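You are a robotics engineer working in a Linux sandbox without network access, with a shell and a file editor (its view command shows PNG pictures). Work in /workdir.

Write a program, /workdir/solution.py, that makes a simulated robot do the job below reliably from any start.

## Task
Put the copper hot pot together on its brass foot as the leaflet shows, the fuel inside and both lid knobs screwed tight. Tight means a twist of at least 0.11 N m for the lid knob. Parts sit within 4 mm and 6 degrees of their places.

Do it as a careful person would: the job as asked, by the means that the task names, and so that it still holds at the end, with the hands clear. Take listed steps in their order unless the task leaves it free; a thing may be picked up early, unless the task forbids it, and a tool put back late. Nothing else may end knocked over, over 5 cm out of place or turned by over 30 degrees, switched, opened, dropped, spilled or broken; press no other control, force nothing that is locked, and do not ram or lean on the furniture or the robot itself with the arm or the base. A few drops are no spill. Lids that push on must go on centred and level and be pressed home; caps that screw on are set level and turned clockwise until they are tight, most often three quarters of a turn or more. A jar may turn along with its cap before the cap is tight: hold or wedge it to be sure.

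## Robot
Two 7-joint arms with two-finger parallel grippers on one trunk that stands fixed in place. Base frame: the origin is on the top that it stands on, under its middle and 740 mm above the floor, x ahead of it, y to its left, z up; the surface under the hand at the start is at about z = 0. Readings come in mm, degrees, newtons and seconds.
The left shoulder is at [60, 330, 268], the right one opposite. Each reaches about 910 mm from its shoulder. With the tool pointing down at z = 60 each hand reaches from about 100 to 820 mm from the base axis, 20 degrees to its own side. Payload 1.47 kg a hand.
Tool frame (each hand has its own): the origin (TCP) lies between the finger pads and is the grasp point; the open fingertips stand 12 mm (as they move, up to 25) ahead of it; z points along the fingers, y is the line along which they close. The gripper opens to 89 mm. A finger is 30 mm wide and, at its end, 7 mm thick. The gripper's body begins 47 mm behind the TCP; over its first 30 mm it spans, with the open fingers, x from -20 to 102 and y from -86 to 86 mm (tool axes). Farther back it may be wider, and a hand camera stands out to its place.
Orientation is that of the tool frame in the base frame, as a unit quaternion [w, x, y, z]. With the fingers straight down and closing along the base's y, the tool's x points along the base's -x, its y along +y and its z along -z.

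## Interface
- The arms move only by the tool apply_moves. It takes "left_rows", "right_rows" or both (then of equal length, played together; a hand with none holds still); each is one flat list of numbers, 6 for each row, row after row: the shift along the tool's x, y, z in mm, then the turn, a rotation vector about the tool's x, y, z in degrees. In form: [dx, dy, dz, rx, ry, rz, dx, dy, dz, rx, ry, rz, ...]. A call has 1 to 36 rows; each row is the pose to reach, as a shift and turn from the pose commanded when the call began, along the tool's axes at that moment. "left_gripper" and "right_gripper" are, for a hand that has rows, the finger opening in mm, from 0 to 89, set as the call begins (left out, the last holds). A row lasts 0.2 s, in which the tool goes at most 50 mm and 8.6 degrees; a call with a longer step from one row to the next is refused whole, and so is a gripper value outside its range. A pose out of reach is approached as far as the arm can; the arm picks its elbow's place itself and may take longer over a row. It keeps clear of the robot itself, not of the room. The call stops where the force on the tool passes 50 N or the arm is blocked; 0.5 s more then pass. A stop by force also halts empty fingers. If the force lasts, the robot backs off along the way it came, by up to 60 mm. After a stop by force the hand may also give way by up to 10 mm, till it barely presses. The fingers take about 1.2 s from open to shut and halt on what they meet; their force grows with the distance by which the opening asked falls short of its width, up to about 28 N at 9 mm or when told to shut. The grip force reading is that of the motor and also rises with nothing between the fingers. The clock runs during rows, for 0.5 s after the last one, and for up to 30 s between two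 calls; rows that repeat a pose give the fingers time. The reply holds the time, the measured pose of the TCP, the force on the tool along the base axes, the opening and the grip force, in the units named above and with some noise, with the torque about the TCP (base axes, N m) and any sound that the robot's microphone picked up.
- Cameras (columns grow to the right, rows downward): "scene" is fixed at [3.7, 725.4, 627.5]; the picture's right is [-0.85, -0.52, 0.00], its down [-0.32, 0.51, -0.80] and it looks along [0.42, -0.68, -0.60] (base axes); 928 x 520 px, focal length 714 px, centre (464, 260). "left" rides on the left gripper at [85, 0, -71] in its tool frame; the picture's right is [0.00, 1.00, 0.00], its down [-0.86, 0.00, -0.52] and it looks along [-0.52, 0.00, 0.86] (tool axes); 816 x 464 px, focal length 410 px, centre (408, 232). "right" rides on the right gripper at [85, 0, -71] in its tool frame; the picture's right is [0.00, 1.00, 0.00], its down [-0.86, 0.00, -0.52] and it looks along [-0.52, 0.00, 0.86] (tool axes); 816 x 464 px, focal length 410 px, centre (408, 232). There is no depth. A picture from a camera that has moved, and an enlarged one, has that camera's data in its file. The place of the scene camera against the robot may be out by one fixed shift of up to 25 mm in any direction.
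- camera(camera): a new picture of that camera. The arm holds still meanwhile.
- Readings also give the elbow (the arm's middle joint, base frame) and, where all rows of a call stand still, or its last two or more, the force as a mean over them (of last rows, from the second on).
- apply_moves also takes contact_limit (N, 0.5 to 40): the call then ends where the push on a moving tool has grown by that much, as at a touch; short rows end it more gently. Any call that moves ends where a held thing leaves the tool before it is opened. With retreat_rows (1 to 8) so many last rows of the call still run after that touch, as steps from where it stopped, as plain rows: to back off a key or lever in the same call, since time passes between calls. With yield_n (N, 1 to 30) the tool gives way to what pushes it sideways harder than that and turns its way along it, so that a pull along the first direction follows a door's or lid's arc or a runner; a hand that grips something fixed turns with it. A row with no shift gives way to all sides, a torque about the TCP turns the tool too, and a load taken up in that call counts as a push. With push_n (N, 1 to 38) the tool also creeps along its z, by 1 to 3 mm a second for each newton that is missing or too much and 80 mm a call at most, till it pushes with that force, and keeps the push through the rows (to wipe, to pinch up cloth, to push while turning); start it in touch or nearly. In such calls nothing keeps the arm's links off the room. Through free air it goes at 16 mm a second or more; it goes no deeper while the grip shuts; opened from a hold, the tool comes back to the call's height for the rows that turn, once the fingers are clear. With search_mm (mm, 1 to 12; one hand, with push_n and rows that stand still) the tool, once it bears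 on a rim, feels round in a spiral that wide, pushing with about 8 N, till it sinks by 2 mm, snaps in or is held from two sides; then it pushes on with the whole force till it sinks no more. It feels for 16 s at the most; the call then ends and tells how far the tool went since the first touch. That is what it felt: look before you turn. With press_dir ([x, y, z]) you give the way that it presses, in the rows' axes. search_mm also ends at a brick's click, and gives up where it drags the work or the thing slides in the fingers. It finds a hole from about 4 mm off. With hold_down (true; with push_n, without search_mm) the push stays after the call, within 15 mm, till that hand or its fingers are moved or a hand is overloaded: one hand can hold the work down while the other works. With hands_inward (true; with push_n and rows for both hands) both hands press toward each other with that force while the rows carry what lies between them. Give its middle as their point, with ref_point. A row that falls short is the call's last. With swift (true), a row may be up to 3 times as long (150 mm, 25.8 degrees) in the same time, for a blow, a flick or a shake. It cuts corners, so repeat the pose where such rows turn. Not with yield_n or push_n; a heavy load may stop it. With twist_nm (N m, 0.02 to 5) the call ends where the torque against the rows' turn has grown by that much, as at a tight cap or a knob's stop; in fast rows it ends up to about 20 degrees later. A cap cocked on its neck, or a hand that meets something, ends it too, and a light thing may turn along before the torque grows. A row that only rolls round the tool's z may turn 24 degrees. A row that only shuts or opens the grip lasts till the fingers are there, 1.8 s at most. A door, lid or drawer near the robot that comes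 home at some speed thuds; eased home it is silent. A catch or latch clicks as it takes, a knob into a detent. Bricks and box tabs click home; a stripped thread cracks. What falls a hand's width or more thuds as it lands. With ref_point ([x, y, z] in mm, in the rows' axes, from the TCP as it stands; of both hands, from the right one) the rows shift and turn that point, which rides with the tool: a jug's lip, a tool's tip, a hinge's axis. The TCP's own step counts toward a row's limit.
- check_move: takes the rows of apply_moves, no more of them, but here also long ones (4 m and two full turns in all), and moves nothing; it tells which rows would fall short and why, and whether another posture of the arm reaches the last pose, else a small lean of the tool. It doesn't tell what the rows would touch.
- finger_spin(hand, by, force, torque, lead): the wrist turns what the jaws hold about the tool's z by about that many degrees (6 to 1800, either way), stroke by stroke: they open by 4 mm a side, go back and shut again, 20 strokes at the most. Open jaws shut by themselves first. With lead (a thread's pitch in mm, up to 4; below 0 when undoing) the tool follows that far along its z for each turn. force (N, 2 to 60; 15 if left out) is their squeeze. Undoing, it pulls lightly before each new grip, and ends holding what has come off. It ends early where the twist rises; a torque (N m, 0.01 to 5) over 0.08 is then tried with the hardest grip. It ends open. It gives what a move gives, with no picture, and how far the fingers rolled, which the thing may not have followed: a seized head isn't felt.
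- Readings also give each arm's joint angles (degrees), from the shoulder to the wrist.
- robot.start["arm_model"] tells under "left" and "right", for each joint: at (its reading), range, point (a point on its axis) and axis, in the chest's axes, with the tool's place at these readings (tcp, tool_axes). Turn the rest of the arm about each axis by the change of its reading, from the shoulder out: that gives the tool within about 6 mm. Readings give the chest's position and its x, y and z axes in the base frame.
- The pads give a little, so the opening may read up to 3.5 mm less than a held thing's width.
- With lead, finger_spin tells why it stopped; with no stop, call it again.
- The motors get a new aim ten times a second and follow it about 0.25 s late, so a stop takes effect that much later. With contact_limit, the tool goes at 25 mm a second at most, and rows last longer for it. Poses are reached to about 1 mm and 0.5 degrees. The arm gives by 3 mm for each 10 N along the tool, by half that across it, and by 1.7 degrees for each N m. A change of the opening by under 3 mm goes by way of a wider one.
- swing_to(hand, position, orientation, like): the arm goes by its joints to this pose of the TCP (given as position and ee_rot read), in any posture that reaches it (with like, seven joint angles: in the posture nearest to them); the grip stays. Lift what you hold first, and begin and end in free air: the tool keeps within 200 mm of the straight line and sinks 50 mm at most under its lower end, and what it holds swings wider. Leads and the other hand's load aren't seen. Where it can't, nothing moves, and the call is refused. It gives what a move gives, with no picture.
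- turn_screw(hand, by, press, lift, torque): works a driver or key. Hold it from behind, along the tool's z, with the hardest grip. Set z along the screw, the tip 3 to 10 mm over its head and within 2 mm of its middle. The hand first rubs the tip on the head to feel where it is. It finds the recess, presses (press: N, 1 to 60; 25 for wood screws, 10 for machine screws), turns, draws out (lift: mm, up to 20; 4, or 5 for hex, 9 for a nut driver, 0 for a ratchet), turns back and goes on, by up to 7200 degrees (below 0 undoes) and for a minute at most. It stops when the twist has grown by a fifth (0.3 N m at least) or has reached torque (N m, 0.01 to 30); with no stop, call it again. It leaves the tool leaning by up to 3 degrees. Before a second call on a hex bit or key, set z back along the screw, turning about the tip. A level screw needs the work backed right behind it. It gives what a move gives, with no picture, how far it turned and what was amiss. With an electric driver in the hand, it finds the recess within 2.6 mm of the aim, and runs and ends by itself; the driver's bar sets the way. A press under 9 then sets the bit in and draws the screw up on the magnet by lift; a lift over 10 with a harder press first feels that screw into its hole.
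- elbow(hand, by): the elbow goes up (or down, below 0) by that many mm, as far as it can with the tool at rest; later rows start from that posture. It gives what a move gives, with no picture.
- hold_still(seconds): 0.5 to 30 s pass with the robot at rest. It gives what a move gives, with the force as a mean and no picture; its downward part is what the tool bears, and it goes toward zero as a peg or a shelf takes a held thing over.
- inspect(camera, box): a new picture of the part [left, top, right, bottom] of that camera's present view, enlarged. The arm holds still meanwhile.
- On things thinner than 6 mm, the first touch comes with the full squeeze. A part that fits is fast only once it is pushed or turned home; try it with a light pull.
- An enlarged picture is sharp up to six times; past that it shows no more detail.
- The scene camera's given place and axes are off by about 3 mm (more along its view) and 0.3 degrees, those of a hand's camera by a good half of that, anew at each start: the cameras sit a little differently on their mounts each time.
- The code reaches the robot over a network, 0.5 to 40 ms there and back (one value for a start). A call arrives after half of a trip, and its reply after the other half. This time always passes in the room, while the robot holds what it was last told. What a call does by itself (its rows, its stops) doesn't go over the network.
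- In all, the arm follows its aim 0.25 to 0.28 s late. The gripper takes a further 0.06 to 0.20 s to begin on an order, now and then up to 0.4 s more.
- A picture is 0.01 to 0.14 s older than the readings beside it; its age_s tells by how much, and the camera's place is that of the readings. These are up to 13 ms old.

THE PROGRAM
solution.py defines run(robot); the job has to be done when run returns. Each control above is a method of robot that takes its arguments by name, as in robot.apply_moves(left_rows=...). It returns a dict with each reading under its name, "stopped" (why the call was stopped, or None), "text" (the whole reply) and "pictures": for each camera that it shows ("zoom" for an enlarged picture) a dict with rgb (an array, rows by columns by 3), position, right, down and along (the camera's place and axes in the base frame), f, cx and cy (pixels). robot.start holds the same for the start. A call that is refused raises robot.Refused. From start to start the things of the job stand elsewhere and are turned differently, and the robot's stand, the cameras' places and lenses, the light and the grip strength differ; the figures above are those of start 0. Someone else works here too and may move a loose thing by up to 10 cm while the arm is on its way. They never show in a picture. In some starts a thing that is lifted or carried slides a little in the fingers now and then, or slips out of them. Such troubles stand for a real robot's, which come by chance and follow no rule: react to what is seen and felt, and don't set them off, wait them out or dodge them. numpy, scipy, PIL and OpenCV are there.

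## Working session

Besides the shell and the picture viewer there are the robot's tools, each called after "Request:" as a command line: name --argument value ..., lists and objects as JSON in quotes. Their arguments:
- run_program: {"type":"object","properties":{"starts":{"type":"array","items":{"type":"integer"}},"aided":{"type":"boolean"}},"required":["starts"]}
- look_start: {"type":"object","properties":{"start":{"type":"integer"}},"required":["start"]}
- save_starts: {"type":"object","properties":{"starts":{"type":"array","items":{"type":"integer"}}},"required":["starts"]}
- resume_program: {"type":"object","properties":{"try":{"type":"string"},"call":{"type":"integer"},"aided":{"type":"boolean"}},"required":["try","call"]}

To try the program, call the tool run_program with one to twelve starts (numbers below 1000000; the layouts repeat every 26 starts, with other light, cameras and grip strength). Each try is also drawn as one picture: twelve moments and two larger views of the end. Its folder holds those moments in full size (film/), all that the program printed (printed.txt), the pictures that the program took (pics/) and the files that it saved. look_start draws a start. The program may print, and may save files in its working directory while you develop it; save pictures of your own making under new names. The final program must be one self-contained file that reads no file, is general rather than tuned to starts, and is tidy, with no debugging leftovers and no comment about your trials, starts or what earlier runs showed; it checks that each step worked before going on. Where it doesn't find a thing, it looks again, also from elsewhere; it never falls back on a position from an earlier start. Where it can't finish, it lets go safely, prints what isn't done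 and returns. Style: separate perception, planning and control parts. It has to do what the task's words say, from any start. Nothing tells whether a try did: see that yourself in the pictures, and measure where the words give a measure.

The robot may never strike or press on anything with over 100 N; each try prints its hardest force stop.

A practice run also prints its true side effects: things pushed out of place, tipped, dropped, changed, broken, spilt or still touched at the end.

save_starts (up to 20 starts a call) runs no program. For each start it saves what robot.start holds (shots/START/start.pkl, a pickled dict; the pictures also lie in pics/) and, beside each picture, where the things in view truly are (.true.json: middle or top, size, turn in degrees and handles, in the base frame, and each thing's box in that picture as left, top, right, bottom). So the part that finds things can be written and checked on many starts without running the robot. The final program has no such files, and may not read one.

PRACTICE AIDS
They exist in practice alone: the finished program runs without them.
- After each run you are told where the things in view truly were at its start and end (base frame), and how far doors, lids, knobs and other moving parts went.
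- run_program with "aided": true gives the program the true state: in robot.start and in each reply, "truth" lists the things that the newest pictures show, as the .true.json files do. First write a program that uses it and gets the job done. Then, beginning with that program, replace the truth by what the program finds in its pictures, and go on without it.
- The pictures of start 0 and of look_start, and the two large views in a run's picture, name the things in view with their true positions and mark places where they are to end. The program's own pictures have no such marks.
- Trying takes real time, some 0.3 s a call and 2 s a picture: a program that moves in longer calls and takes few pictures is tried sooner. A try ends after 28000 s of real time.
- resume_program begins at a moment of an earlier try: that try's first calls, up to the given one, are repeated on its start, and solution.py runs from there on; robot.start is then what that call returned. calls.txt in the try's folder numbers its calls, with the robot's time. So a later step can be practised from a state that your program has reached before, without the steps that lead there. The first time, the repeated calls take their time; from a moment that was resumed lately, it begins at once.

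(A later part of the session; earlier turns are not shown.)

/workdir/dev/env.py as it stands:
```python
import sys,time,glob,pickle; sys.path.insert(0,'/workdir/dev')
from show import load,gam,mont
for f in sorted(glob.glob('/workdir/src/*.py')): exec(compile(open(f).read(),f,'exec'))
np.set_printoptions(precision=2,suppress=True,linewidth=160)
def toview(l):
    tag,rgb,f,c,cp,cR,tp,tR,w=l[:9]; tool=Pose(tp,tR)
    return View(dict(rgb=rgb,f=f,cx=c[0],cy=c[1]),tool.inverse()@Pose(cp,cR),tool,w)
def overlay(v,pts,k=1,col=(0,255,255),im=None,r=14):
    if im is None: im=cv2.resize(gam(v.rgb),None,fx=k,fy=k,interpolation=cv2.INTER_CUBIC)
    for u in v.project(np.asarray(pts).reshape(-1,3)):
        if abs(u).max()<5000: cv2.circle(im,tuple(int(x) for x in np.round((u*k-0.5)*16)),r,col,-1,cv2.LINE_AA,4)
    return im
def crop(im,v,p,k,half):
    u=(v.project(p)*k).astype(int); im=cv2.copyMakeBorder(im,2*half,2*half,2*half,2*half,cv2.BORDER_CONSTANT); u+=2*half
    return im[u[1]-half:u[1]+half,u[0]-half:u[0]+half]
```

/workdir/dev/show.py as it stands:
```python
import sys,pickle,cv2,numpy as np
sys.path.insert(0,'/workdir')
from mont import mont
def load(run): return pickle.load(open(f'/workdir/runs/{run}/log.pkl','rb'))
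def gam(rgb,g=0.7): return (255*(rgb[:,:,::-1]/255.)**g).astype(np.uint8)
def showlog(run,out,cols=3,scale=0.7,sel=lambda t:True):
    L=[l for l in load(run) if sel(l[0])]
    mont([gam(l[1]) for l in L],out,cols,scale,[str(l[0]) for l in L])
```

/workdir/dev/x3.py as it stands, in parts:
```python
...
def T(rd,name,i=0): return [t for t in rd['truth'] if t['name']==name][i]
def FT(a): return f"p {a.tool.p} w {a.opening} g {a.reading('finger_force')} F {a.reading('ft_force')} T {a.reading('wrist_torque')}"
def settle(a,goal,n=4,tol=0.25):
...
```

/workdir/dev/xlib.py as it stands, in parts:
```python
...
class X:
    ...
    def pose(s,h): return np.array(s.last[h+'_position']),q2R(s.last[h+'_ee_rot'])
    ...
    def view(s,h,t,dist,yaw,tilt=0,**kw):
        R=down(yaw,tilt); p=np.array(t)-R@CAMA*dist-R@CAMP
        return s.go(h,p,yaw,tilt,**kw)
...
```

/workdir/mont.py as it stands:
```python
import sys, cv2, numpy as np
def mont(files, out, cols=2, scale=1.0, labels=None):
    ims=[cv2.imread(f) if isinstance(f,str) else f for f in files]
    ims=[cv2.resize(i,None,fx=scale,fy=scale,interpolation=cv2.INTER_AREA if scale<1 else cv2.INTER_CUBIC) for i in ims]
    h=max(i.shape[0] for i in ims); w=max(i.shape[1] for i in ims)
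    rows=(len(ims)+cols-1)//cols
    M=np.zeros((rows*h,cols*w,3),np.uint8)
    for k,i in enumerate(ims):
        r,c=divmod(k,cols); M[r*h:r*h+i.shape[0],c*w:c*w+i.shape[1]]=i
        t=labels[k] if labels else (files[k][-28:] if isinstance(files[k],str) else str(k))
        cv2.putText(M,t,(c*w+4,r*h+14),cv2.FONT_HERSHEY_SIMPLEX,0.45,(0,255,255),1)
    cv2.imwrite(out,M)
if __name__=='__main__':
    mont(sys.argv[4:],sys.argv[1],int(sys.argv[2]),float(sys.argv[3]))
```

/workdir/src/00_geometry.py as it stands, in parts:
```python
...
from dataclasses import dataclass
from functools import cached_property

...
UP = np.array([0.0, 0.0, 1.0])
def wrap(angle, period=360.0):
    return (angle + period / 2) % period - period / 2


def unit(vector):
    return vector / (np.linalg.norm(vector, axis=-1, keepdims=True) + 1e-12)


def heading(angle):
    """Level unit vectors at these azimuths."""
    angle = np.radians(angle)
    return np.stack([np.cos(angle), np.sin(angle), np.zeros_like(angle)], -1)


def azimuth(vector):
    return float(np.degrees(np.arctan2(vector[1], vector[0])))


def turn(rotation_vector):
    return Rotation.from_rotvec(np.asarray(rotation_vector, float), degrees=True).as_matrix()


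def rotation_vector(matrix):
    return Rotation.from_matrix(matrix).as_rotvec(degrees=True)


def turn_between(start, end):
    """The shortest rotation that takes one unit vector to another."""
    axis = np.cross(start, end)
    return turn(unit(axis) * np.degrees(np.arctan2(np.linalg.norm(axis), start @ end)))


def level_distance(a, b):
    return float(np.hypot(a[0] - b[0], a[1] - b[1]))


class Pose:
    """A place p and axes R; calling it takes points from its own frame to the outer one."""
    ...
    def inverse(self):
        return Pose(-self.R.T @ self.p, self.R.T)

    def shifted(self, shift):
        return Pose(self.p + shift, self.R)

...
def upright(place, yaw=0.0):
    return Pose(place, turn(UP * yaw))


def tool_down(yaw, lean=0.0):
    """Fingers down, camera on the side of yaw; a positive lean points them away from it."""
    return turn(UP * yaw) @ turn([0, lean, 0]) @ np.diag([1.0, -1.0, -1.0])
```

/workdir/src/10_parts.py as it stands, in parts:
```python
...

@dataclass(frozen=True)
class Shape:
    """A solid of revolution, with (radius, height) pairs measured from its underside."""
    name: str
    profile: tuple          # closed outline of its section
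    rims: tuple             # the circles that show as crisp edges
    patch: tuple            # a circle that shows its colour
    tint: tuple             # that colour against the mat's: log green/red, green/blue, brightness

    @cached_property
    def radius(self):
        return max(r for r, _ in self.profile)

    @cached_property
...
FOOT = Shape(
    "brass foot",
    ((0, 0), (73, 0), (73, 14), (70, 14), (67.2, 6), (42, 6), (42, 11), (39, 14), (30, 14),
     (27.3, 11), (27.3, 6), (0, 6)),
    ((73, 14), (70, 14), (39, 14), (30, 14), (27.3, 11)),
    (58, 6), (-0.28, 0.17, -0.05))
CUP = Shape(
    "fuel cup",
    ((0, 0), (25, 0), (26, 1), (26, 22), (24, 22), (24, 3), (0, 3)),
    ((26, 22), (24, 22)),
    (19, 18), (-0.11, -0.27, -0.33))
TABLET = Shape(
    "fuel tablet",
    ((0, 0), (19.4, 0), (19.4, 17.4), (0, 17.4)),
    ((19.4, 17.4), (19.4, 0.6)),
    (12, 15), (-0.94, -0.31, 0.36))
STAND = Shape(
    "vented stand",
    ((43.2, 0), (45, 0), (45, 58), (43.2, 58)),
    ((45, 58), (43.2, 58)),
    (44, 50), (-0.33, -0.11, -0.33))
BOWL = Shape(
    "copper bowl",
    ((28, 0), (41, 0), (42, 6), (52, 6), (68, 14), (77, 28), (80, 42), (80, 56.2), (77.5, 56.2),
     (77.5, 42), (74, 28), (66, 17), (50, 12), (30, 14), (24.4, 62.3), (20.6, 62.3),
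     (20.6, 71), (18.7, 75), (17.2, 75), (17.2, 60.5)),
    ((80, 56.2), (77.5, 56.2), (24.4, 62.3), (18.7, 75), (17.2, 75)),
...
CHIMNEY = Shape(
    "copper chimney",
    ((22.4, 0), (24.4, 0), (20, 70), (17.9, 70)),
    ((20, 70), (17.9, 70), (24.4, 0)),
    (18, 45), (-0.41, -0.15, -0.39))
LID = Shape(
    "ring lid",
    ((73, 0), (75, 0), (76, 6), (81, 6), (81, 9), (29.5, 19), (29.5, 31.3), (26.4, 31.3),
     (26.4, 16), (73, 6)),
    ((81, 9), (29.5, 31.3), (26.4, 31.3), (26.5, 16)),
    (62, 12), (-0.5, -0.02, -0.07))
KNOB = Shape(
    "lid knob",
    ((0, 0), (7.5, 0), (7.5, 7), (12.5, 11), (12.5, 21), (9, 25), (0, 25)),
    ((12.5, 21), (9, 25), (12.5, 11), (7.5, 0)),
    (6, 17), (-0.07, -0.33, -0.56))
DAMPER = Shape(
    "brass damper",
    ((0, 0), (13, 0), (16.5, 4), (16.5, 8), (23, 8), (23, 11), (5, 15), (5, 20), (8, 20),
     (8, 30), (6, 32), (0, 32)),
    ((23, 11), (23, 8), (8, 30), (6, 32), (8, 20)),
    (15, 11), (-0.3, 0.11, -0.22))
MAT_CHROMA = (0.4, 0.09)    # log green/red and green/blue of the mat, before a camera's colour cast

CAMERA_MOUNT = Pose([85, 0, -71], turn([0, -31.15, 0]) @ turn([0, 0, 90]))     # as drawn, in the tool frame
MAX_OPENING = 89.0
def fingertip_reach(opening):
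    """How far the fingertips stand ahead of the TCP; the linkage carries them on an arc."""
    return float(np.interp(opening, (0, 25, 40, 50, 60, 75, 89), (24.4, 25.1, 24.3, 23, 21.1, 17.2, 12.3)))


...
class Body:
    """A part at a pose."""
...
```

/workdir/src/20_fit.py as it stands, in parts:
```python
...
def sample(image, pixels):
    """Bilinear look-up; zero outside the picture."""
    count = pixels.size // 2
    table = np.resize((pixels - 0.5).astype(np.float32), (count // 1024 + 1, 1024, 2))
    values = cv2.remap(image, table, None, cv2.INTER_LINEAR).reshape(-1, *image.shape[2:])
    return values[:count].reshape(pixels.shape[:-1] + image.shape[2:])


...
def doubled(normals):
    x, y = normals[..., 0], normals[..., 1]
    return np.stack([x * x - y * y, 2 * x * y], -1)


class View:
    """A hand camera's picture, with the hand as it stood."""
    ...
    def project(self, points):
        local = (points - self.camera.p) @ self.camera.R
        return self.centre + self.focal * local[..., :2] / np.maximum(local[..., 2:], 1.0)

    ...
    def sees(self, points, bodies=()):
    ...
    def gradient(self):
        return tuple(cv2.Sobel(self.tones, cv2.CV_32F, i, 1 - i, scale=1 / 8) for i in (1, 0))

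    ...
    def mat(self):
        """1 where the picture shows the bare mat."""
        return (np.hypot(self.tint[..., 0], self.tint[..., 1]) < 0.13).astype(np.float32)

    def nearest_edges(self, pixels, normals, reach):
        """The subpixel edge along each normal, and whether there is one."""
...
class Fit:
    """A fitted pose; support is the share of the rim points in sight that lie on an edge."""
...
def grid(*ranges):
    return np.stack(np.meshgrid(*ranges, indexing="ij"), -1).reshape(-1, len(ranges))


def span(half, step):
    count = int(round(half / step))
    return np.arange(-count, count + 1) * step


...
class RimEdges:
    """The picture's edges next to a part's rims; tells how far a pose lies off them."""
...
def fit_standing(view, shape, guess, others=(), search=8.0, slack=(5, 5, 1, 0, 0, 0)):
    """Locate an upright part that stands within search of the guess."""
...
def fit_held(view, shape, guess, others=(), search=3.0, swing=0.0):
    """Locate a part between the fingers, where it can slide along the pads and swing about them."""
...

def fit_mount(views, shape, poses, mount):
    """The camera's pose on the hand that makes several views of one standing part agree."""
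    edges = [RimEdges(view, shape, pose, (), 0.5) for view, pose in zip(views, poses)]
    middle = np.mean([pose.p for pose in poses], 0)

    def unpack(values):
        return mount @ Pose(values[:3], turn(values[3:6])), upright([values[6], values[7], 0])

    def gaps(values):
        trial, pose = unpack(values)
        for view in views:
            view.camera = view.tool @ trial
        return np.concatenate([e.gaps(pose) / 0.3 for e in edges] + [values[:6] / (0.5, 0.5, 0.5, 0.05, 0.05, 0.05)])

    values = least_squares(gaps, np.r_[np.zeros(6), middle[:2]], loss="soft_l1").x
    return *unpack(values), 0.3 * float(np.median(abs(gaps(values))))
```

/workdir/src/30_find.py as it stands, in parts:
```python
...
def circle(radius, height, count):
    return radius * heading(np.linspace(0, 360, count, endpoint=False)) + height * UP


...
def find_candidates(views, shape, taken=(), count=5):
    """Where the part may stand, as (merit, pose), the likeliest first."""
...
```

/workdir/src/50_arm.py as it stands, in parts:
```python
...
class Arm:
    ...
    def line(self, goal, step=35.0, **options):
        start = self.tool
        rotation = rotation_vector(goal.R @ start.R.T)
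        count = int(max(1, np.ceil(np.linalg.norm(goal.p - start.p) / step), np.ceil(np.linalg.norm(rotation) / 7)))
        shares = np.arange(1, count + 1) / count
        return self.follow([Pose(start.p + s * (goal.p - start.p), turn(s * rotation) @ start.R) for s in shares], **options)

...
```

View /workdir/v/a.png

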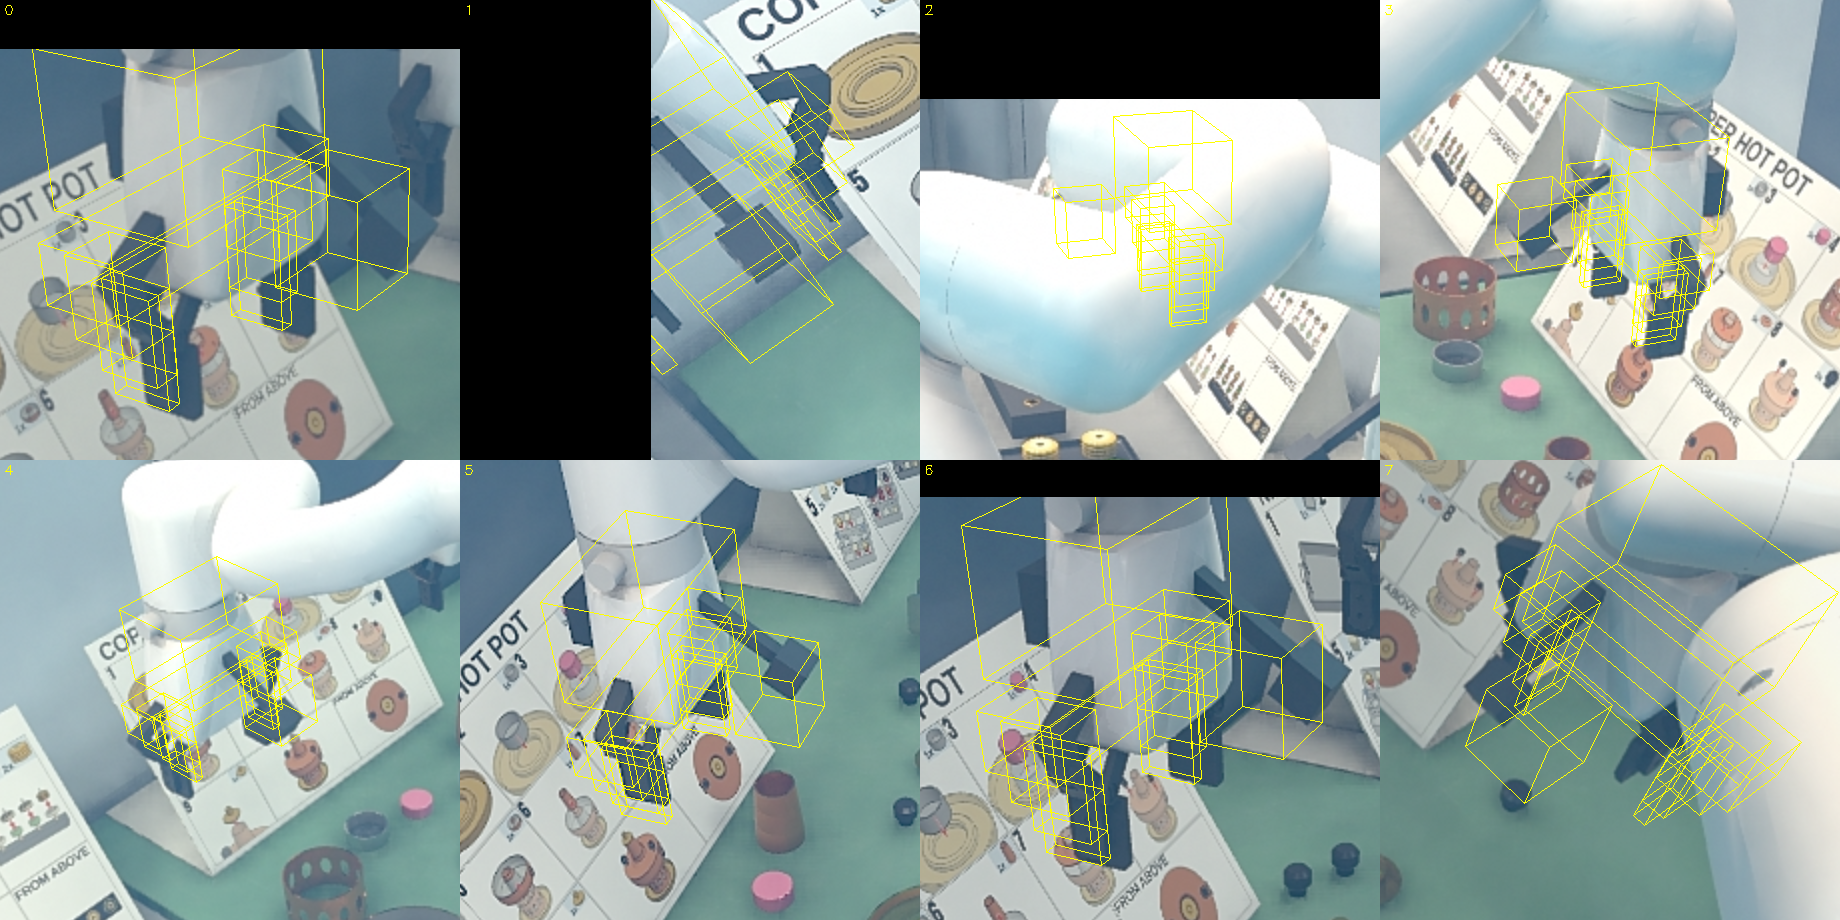

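```bash
cd /workdir/dev && cat g4.py g5.py; python3 -c "
from show import *
for r in ('007_start4','009_start4','010_start4'):
    print(r,[l[0] for l in load(r)])
L=load('005_start4'); print(type(L),len(L), L[0].keys() if isinstance(L,list) else L.keys())
"
```

```text
import sys; sys.path.insert(0,'dev')
from show import *; from geo import *
from scipy.optimize import minimize
from scipy.ndimage import maximum_filter
L=load('005_start4')
mL=np.array([-0.16,-1.56,-0.67,0.18,0.11,0.07]); mR=np.array([0.25,0.47,0.2,-0.01,-0.26,0.1])
main={'foot':((222,51),73,14,14),'cup':((387,238),24,22,22),'stand':((461,337),44,58,58),'bowl':((226,259),17,75,75),'chimney':((385,103),18,70,70),'lid':((326,-240),27,31,31),'damper':((370,-13),8,30,32),'knob':((435,34),12.5,20,25),'tablet':((488,-118),19.5,18,18)}
CC={}
for n,(c,r,z,H) in main.items():
    S=[cor(l['pic'],mR if n=='lid' else mL) for l in L if l['tag'][0]==n and l['tag'][2]=='zoom' and l['tag'][1]!=40 and not (n=='knob' and l['tag'][1]==30)]
    Gs=[grad(P) for P in S]
    R={'chimney':26,'lid':83,'bowl':83,'damper':25}.get(n,r+3)
    rs=np.arange(2,R,0.125); zs=np.arange(-3,H+4,0.25)
    best=None
    rr=np.arange(r-1,r+1,0.125); zz=np.arange(z-3,z+3,0.25)
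    for dx in np.arange(-2,2.1,0.25):
        for dy in np.arange(-2,2.1,0.25):
            m=rz_map(S[1],(c[0]+dx,c[1]+dy),rr,np.array([z]),Gs[1]).max()
            if best is None or m>best[0]: best=(m,(c[0]+dx,c[1]+dy))
    f=lambda cc:-sum(rz_map(P,cc,rr,zz,G) for P,G in zip(S,Gs)).max()
    cc=minimize(f,best[1],method='Nelder-Mead',options=dict(initial_simplex=np.array(best[1])+np.array([[0,0],[.3,0],[0,.3]]),xatol=0.05,maxfev=40)).x
    M=sum(rz_map(P,cc,rs,zs,G) for P,G in zip(S,Gs))/len(S)
    pk=(maximum_filter(M,9)==M); idx=np.argwhere(pk); idx=sorted(idx,key=lambda i:-M[tuple(i)])[:9]
    print(n,cc-c,[(float(rs[j]),float(zs[i]),round(float(M[i,j]),3)) for i,j in idx]); CC[n]=cc
pickle.dump(CC,open('dev/cc4.pkl','wb'))
import sys; sys.path.insert(0,'dev')
from show import *; from geo import *
L=load('005_start4'); CC=pickle.load(open('dev/cc4.pkl','rb'))
mL=np.array([-0.16,-1.56,-0.67,0.18,0.11,0.07]); mR=np.array([0.25,0.47,0.2,-0.01,-0.26,0.1])
def pic(n,t): return cor([l['pic'] for l in L if l['tag']==(n,t,'zoom')][0],mR if n=='lid' else mL)
def draw(P,c,rims,k=2):
    im=cv2.resize(gam(P['rgb']),None,fx=k,fy=k,interpolation=cv2.INTER_CUBIC)
    for r,z in rims:
        for u in proj(P,circ(c,r,z,60)): cv2.circle(im,tuple(int(v) for v in np.round((u*k-0.5)*16)),14,(0,255,255),-1,cv2.LINE_AA,4)
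    return im
def back(P,uv,z):
    d=P['along']+P['right']*(uv[0]-P['cx'])/P['f']+P['down']*(uv[1]-P['cy'])/P['f']
    return P['position']+d*(z-P['position'][2])/d[2]
if __name__=='__main__':
    A=draw(pic('bowl',30),CC['bowl'],[(80,56.3),(24.4,62.5),(20.75,71),(80,30),(70,10),(42,0)])
    B=draw(pic('lid',40),CC['lid'],[(81,8.25),(81,6),(29.5,30.5),(29.5,18)])
    C=draw(pic('bowl',0),CC['bowl'],[(80,56.3),(24.4,62.5),(20.75,71),(30,15)])
    D=draw(pic('lid',30),CC['lid'],[(81,8.25),(81,6),(29.5,30.5),(29.5,18)])
    mont([A[:,350:1300],B[:,350:1300],C[:,350:1300],D[:,350:1300]],'v/a.png',2,1)
007_start4 [('pre', 'fuel cup'), ('held', 'fuel cup'), ('held', 'fuel cup'), ('post', 'fuel cup'), ('pre', 'fuel tablet'), ('held', 'fuel tablet'), ('held', 'fuel tablet'), ('post', 'fuel tablet'), ('pre', 'vented stand'), ('held', 'vented stand'), ('held', 'vented stand'), ('post', 'vented stand'), ('pre', 'copper bowl'), ('held', 'copper bowl'), ('held', 'copper bowl'), ('post', 'copper bowl'), ('pre', 'copper chimney'), ('held', 'copper chimney'), ('held', 'copper chimney'), ('post', 'copper chimney')]
009_start4 [('pre', 'ring lid'), ('held', 'ring lid'), ('held', 'ring lid'), ('post', 'ring lid'), ('lid', 4), ('lid', -86), ('lid', 94)]
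010_start4 [('pre', 'lid knob'), ('held', 'lid knob'), ('held', 'lid knob'), ('held', 'lid knob'), ('spun', 1)]
<class 'list'> 56 dict_keys(['cam', 'tag', 'pic', 'truth', 'pose', 'w'])
```

```bash
cd /workdir && python3 - <<'EOF'
s=open('src/10_parts.py').read()
s=s.replace('''MAT_CHROMA =''','''
@dataclass(frozen=True)
class Rod:
    """A fitting that a part has twice, on its +x and -x sides: points along its middle line."""
    points: np.ndarray
    radius: float


STUD_CIRCLE, STUD_TIP = 65.0, 19.5
STUD = Rod(STUD_CIRCLE * heading(0) + np.linspace(11, STUD_TIP - 0.5, 12)[:, None] * UP, 2.5)
HANDLE = Rod(np.array([82.6, 0, 36.5]) + 13 * heading(np.linspace(115, 425, 24))[:, [2, 0, 1]], 1.7)

MAT_CHROMA =''')
open('src/10_parts.py','w').write(s)
s=open('src/20_fit.py').read()
s=s.replace('''def fit_mount(''','''def rod_outlines(view, rod, pose, yaws, bodies):
    """For each yaw of the part: pixels and normals of its two rods' outlines, and which are in sight."""
    turns = pose.R @ turn(np.add.outer(yaws, (0, 180)).reshape(-1, 1) * UP)
    middles = np.einsum("tij,pj->tpi", turns, rod.points) + pose.p
    tangents = unit(np.gradient(middles, axis=1))
    sideways = rod.radius * unit(np.cross(tangents, middles - view.camera.p))
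    points = np.stack([middles + sideways, middles - sideways], 1).reshape(len(yaws), 2, -1, 3)
    tangents = np.stack([tangents, tangents], 1).reshape(points.shape)
    seen = view.sees(points.reshape(-1, 3), bodies).reshape(points.shape[:-1])
    return view.project(points), view.normals(points, tangents), seen


def fit_yaw(view, body, rod, others=(), search=90.0):
    """Turn a located part about its axis till its rods lie on the picture's edges."""
    yaws = span(search, 0.75)
    pixels, normals, seen = rod_outlines(view, rod, body.pose, yaws, [body, *others])
    agreement = (sample(view.directions, pixels) * doubled(normals)).sum(-1) * seen
    yaw = yaws[(agreement.sum((1, 2)) / (seen.sum((1, 2)) + len(rod.points))).argmax()]
    scale = view.scale(body.pose.p)
    for reach in (1.2, 0.7, 0.5):
        pixels, normals, seen = rod_outlines(view, rod, body.pose, np.array([yaw, yaw + 0.1]), [body, *others])
        (here, beside), normals, seen = pixels[:, seen[0]], normals[0, seen[0]], seen[0]
        if len(here) < 8:
            return Fit(body.pose, 0.0, len(here))
        edges, found = view.nearest_edges(here, normals, max(reach * scale, 1.5))
        gaps, rates = ((edges - here) * normals).sum(1)[found], ((beside - here) * normals).sum(1)[found] / 0.1
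        change = least_squares(lambda v: np.r_[gaps - rates * v[0], v], [0.0], loss="soft_l1", f_scale=0.2 * scale).x[0]
        yaw += change
    hits = (abs(gaps - rates * change) < max(0.4 * scale, 1.0)).sum()
    return Fit(body.pose @ upright([0, 0, 0], yaw), hits / len(here), len(here))


def fit_mount(''')
open('src/20_fit.py','w').write(s)
EOF
cd dev; cat > s7.py <<'EOF'
from env import *
T=[('007_start4',12,BOWL,HANDLE,(226,259,0),14),('007_start4',15,BOWL,HANDLE,(222,51,56),-86),('009_start4',0,LID,STUD,(326,-240,0),-59)]+[('009_start4',i,LID,STUD,(222,51,106),-86) for i in (3,4,5,6)]+[('009_start4',i,BOWL,HANDLE,(222,51,56),-86) for i in (3,4,5,6)]
ims=[]
for r,i,sh,rod,c,y in T:
    v=toview(load(r)[i]); t0=time.time()
    oth=[Body(CHIMNEY,upright((222,51,118.3)))] if r[2]=='9' and i else []
    if sh is BOWL and r[2]=='9': f=Fit(upright((222,51.3,56)),0,0); oth.append(Body(LID,upright((222,51.5,106.2))))
    else: f=fit_standing(v,sh,upright(c),oth)
    g=fit_yaw(v,Body(sh,f.pose),rod,oth); print(r,i,sh.name,f.pose.p,round(f.support,2),'yaw %.1f'%wrap(g.pose.yaw-y,180),round(g.support,2),g.points,round(time.time()-t0,2))
    px,n,seen=rod_outlines(v,rod,g.pose,np.array([0.]),[Body(sh,g.pose),*oth]); im=gam(v.rgb).copy()
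    for u in px[seen]: cv2.circle(im,tuple(int(x) for x in np.round((u-0.5)*16)),10,(0,255,255),-1,cv2.LINE_AA,4)
    ims.append(im)
mont(ims[:9],'../v/a.png',3,0.8)
EOF
python3 s7.py
```

```text
007_start4 12 copper bowl [226.23 259.85   0.02] 0.98 yaw -0.1 0.54 48 0.4
007_start4 15 copper bowl [221.81  52.28  55.94] 0.97 yaw 0.3 0.67 48 0.34
009_start4 0 ring lid [ 327.42 -240.01    0.11] 0.98 yaw -0.4 0.88 42 0.24
009_start4 3 ring lid [222.36  51.82 106.45] 0.92 yaw -0.2 0.6 42 0.26
009_start4 4 ring lid [221.89  51.81 106.01] 0.92 yaw -0.3 0.74 42 0.25
009_start4 5 ring lid [221.5   51.48 106.32] 0.89 yaw -0.1 0.91 22 0.25
009_start4 6 ring lid [222.08  51.74 106.2 ] 0.92 yaw -0.3 0.73 22 0.25
009_start4 3 copper bowl [222.   51.3  56. ] 0 yaw -70.4 0.46 48 0.22
009_start4 4 copper bowl [222.   51.3  56. ] 0 yaw -0.4 1.0 8 0.21
009_start4 5 copper bowl [222.   51.3  56. ] 0 yaw -87.8 0.62 8 0.22
009_start4 6 copper bowl [222.   51.3  56. ] 0 yaw -88.6 0.5 8 0.22
```

View /workdir/v/a.png

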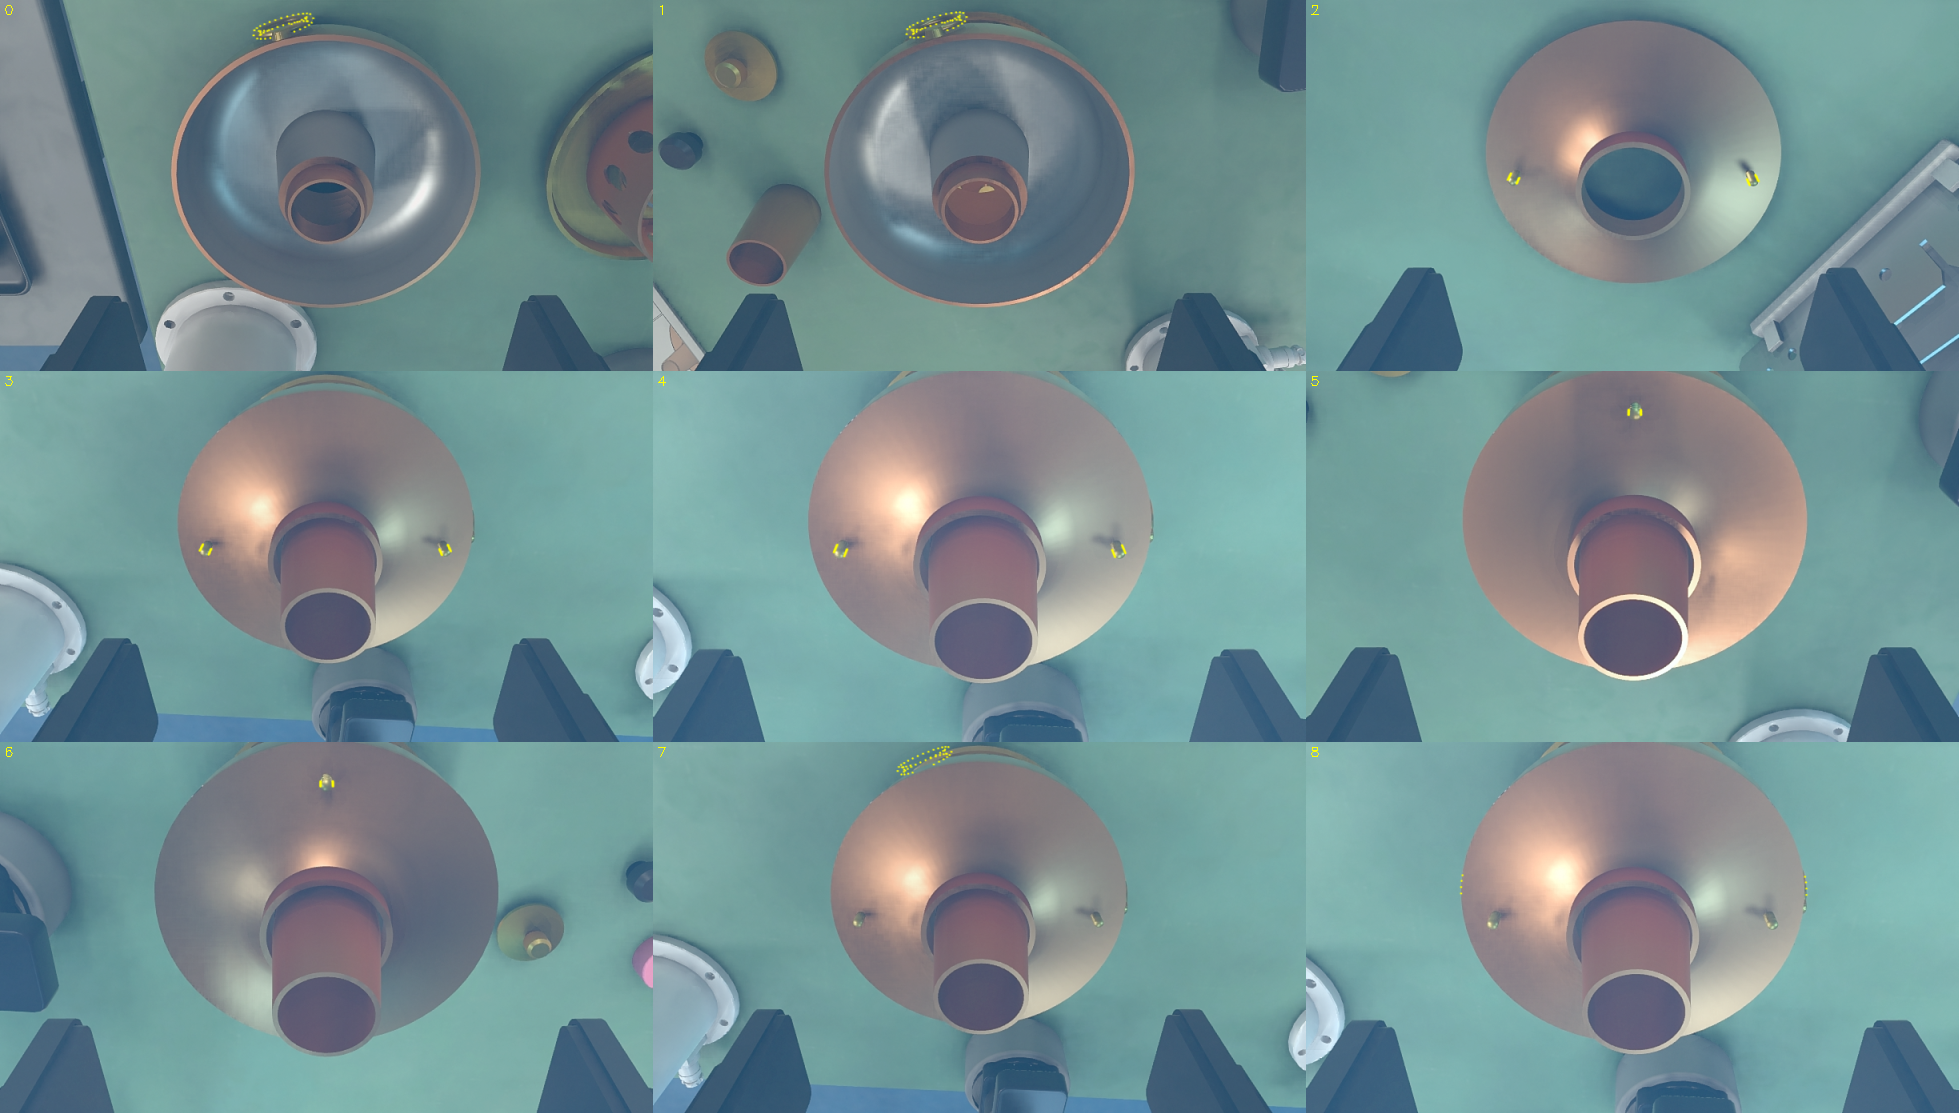

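```bash
cd /workdir/dev; python3 -c "
from show import *
showlog('010_start4','../v/a.png',2,1.0,lambda t:t[0]!='spun')"
```

```text
(no output)
```

View /workdir/v/a.png

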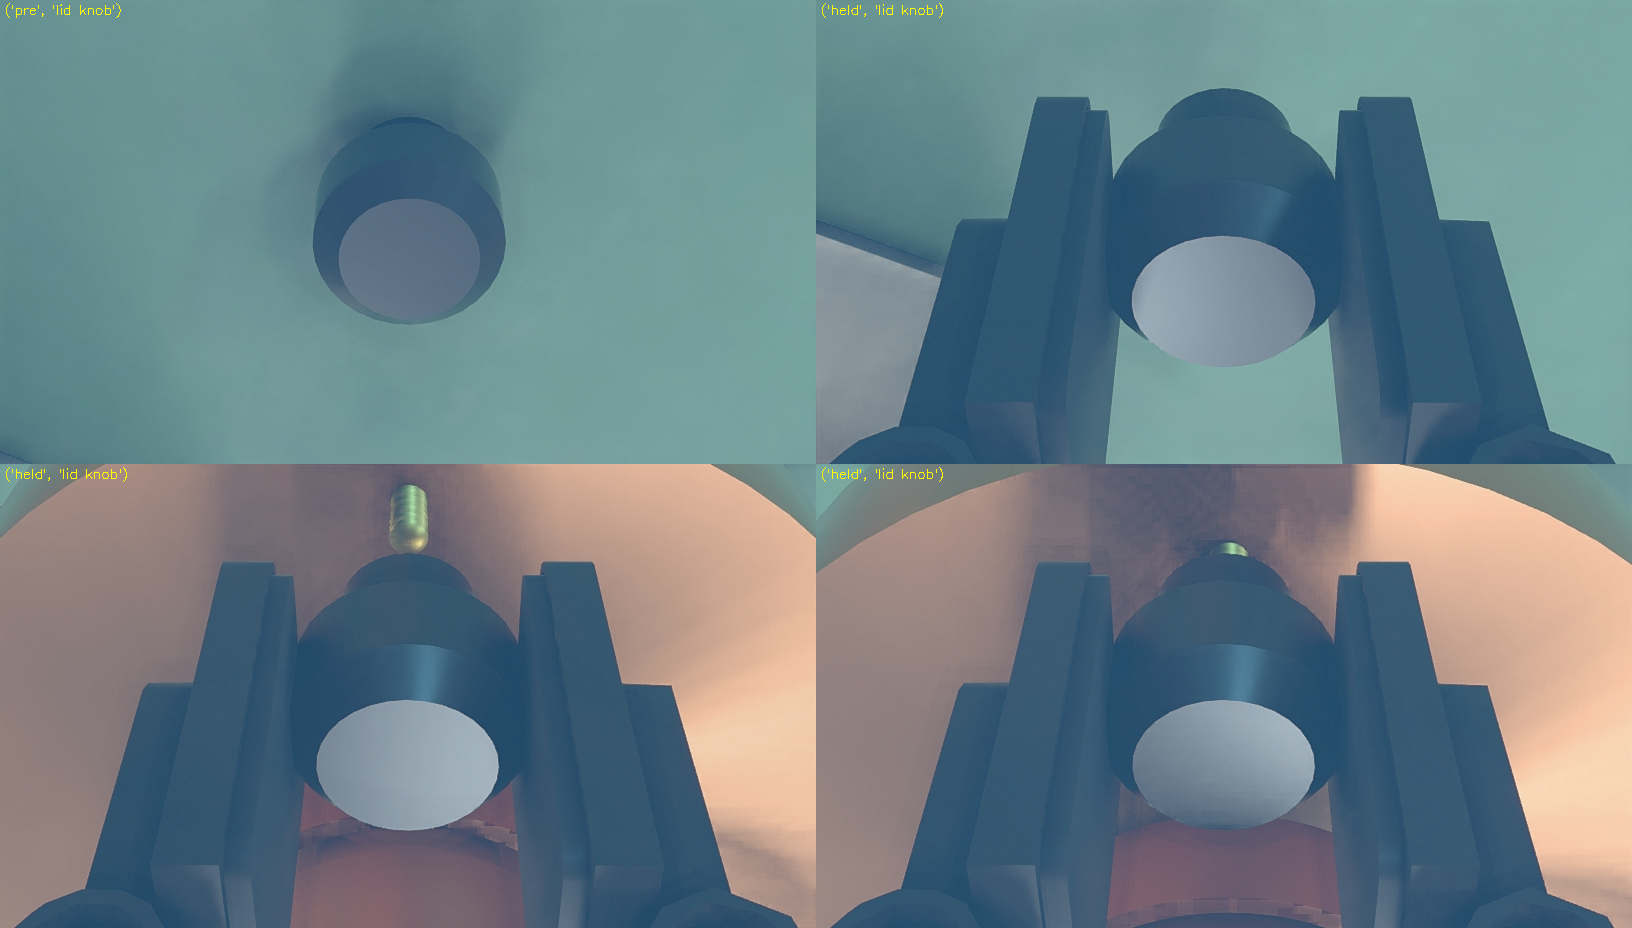

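```bash
cd /workdir && cat > src/40_plan.py <<'EOF'
# ======================================================================================
# Planning: the steps, the free room, grasps and paths
# ======================================================================================

@dataclass(frozen=True)
class Grip:
    width: float            # of the part where the fingers close on it
    tips: float             # height of the fingertips on the part
    offset: float = 0.0     # of the hand from the part's axis, along the closing line

    @property
    def open(self):
        return self.width + 16


GRIPS = {
    CUP: Grip(52, 12), TABLET: Grip(39, 10.5), STAND: Grip(5, 42, offset=43), BOWL: Grip(41, 63.5),
    CHIMNEY: Grip(42.5, 52), LID: Grip(59, 20), KNOB: Grip(25, 10), DAMPER: Grip(16, 17)}


@dataclass(frozen=True)
class Step:
    shape: Shape
    base: Shape             # the part that carries it
    seat: float             # height of its underside over that part's


STEPS = (
    Step(CUP, FOOT, 6), Step(TABLET, CUP, 3), Step(STAND, FOOT, 6), Step(BOWL, STAND, 50),
    Step(CHIMNEY, BOWL, 62.3), Step(LID, BOWL, 50.2), Step(KNOB, LID, 9.5), Step(KNOB, LID, 9.5),
    Step(DAMPER, CHIMNEY, 62))

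YAWS = np.arange(-180.0, 180.0, 15.0)
WRIST_BACK, WRIST_INWARD = 247.0, 76.0      # from the TCP to the wrist's middle


def tool_yaw(pose):
    return azimuth(pose.R[:, 1]) + 90


@lru_cache
def hand_points(opening):
    """Points on the outside of the fingers, the palm, the camera and the wrist, in the tool frame."""
    tip, inner = fingertip_reach(opening), opening / 2
    finger = ((inner, tip), (inner + 8, tip), (inner + 15, tip - 15), (inner + 30, tip - 38), (inner + 42, -47))
    fingers = [(x, side * y, z) for x in (-16, 0, 16) for side in (1, -1) for y, z in finger]
    return np.concatenate([fingers, grid((-38, 38), (-50, -17, 17, 50), [-77]), grid((55, 80, 106), (-20, 20), [-55]),
                           circle(50, -150, 8), circle(60, 40 - WRIST_BACK, 8)])


def underside(shape):
    return np.concatenate([circle(share * shape.radius, 0, 12) for share in (0.3, 0.7, 1.05)])


class Room:
    """How high things may stand at each place: unknown ones as high as no picture saw past them."""
    CELL, CEILING, MARGIN = 8.0, 280.0, 8.0

    def __init__(self):
        axes = [np.arange(low, high, self.CELL) for low, high in zip(TABLE_LOW, TABLE_HIGH)]
        self.cells = grid(*axes, [0]).reshape(len(axes[0]), len(axes[1]), 3)
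        self.unseen = np.full(self.cells.shape[:2], self.CEILING)
        self.heights = self.unseen

    def carve(self, view, bodies):
        """A sight line that ends on the mat or on a known body has run through free air."""
        clear = cv2.medianBlur(view.mat, 5)
        for body in bodies:
            outline = body.pose(np.concatenate([circle(body.shape.radius + 12, z, 16) for z in (0, body.shape.height)]))
            if ((outline - view.camera.p) @ view.camera.axis > 20).all():
                cv2.fillConvexPoly(clear, cv2.convexHull(view.project(outline).astype(np.int32)), 1.0)
        for height in np.arange(0, self.CEILING, 20):
            free = sample(clear, view.project(self.cells + height * UP)) > 0.99
            self.unseen[free] = np.minimum(self.unseen[free], height)
        self.heights = cv2.dilate(self.unseen, np.ones((3, 3)))

    def depths(self, points, bodies):
        """How far each point lies under the top of what stands at its place."""
        index = np.round((points[:, :2] - TABLE_LOW) / self.CELL).astype(int)
        tops = self.heights[tuple(np.clip(index, 0, np.array(self.heights.shape) - 1).T)]
        for body in bodies:
            middle = body.middle
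            over = np.linalg.norm((points - middle)[:, :2], axis=1) < body.half_width + self.MARGIN
            tops = np.maximum(tops, over * (2 * middle[2] - body.bottom))
        return tops - points[:, 2]

    def risk(self, pose, points, bodies):
        return float(np.clip(self.depths(pose(points), bodies), 0, 15).sum()) / 60

    def free_places(self, shape, bodies):
        """Places on the mat with room for the part and the fingers round it."""
        room = np.array([self.depths(self.cells.reshape(-1, 3), bodies) <= 0], np.uint8).reshape(self.heights.shape)
        return self.cells[cv2.distanceTransform(room, cv2.DIST_L2, 5) * self.CELL > shape.radius + 25]


def ramp(value, easy, limit):
    return max(0.0, (value - easy) / (limit - easy)) ** 2


def strain(shoulder, pose):
    """0 for a pose that the arm takes with ease, 1 about at its limits."""
    wrist = pose(-WRIST_BACK * UP)
    stretch = np.hypot(level_distance(wrist, shoulder) - WRIST_INWARD, wrist[2] - shoulder[2])
    twist = abs(wrap(tool_yaw(pose) - azimuth(wrist - shoulder)))
    gap = np.linalg.norm((pose(hand_points(40)) - shoulder)[:, :2], axis=1).min()
    return ramp(stretch, 560, 650) + ramp(stretch, 120, 95) + ramp(twist, 120, 172) + ramp(gap, 120, 70)


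def grasp_pose(shape, pose, yaw, lean=0.0):
    """The tool's pose round a part at that pose."""
    grip, axes = GRIPS[shape], tool_down(yaw, lean)
    tips = max(grip.tips, 3 + 16 * abs(np.sin(np.radians(lean))))
    level = Pose(pose.p + tips * UP + grip.offset * axes[:, 1] - fingertip_reach(grip.width) * axes[:, 2], axes)
    return level.turned(turn_between(UP, pose.axis), pose.p)


def viewpoint(point, distance, yaw, lean=0.0):
    """The tool pose that has the point in the middle of the picture at that distance."""
    axes = tool_down(yaw, lean)
    return Pose(point - axes @ CAMERA_MOUNT(distance * UP), axes)


def close_view(body, yaw):
    """A tool pose that shows the whole part, and the near side of a wide one."""
    point = body.middle + (body.middle[2] - body.bottom) * UP + max(body.shape.radius - 45, 0) * heading(yaw)
    return viewpoint(point, max(190, 3 * body.shape.radius), yaw)


def stud_place(lid, side):
    return lid.pose(STUD_CIRCLE * heading(side))


def line_path(start, goal, step=45.0, turn_step=8.0):
    rotation = rotation_vector(goal.R @ start.R.T)
    count = int(max(1, np.ceil(np.linalg.norm(goal.p - start.p) / step), np.ceil(np.linalg.norm(rotation) / turn_step)))
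    return [Pose(start.p + share * (goal.p - start.p), turn(share * rotation) @ start.R)
            for share in np.arange(1, count + 1) / count]


def arc_path(shoulder, start, goal, wrist, step=45.0, turn_step=8.0):
    """Poses that go round the arm's base, turning the wrist the way that stays in its range.

    wrist is about how far the hand is turned, at the start, from pointing its camera outward.
    """
    ends = []
    for pose, near in ((start, wrist), (goal, 0.0)):
        bearing = azimuth(pose.p - shoulder)
        yaw = bearing + near + wrap(tool_yaw(pose) - bearing - near)
        lean = rotation_vector(tool_down(yaw).T @ pose.R)
        ends.append([level_distance(pose.p, shoulder), bearing, pose.p[2], yaw, *lean])
    first, last = np.array(ends)
    change = abs(last - first)
    length = np.linalg.norm([change[0], max(first[0], last[0]) * np.radians(change[1]), change[2]])
    count = int(max(1, np.ceil(length / step), np.ceil(np.linalg.norm(change[3:]) / turn_step)))
    return [Pose([*(shoulder + radius * heading(bearing))[:2], z], tool_down(yaw) @ turn(lean))
            for radius, bearing, z, yaw, *lean in np.linspace(first, last, count + 1)[1:]]


def route(shoulder, start, goal, wrist, room, points, bodies):
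    """An arc to the goal, raised so that these points of the tool frame pass over everything."""
    arc = [start, *arc_path(shoulder, start, goal, wrist)]
    height = 15 + max(pose.p[2] + room.depths(pose(points), bodies).max() for pose in arc)
    raised = [pose.shifted(max(height - pose.p[2], 0) * UP) for pose in arc]
    return line_path(start, raised[0]) + raised[1:] + line_path(raised[-1], goal)


EOF
cat > src/50_arm.py <<'EOF'
# ======================================================================================
# Control: one arm
# ======================================================================================

class Setback(Exception):
    """Something did not work out, and can be tried again."""


class Arm:
    """Moves are rows from the commanded pose, so the arm keeps track of that as its aim."""

    def __init__(self, robot, name, readings):
        self.robot, self.name, self.readings = robot, name, readings
        model = robot.start["arm_model"][name]
        self.shoulder = np.add(model["point"][1], readings["chest position"])
        self.side = float(np.sign(self.shoulder[1]))
        self.wrist_sense = -np.sign(np.dot(model["axis"][-1], model["tool_axes"][2]))
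        self.lens = robot.start["pictures"][name]
        self.mount = CAMERA_MOUNT
        self.calibrated = self.parked = self.at_rest = False
        self.aim = self.tool

    def call(self, control, **arguments):
        reply = getattr(self.robot, control)(**arguments)
        self.readings.update(reply)
        return reply

    def reading(self, key):
        return self.readings[f"{self.name}_{key}"]

    @property
    def tool(self):
        w, x, y, z = self.reading("ee_rot")
        return Pose(self.reading("position"), Rotation.from_quat([x, y, z, w]).as_matrix())

    @property
    def opening(self):
        return float(self.reading("grip_width"))

    @property
    def wrist(self):
        return self.wrist_sense * self.reading("joint angles")[-1]

    def rows(self, poses):
        to_aim = self.aim.inverse()
        steps = [to_aim @ pose for pose in poses]
        return {f"{self.name}_rows": [round(float(v), 4) for step in steps for v in (*step.p, *rotation_vector(step.R))]}

    def can_reach(self, poses):
        """Whether the arm can go round to the first pose and on through the others."""
        path = arc_path(self.shoulder, self.aim, poses[0], self.wrist, 150, 40) + list(poses[1:])
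        return "fall short" not in self.call("check_move", **self.rows(path))["text"]

    def follow(self, poses, opening=None, **options):
        """Play the poses, one a row; returns why the arm stopped early, or None."""
        if opening is not None:
            options[f"{self.name}_gripper"] = float(np.clip(opening, 0, MAX_OPENING))
        self.parked = self.at_rest = False
        for first in range(0, len(poses), 36):
            rows = poses[first:first + 36]
            stopped = self.call("apply_moves", **self.rows(rows), **options)["stopped"]
            self.aim = rows[-1]
            if "push_n" in options:
                self.aim = self.aim.shifted(self.aim.axis * ((self.tool.p - self.aim.p) @ self.aim.axis))
            miss = self.aim.inverse() @ self.tool
            if not stopped and (np.linalg.norm(miss.p) > 10 or np.linalg.norm(rotation_vector(miss.R)) > 6):
                stopped = "the arm fell short"
            if stopped:
                self.aim = self.tool
                return stopped
        return None

    def move(self, poses, opening=None, **options):
        stopped = self.follow(poses, opening, **options)
        if stopped:
            raise Setback(stopped)

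    def line(self, goal, step=25.0, **options):
        self.move(line_path(self.aim, goal, step), **options)

    def rise(self, height, **options):
        self.line(self.aim.shifted(height * UP), **options)

    def lower(self, goal, gentle=15.0):
        """Go down to the goal, slowly at the end; returns why it stopped, as at a touch."""
        slow = goal.shifted(np.clip(self.aim.p[2] - goal.p[2], 0, gentle) * UP)
        return self.follow(line_path(self.aim, slow, 5.0, 2.0) + line_path(slow, goal, 2.0), contact_limit=4)

    def set_fingers(self, opening):
        self.follow([self.aim], opening)

    def rest(self):
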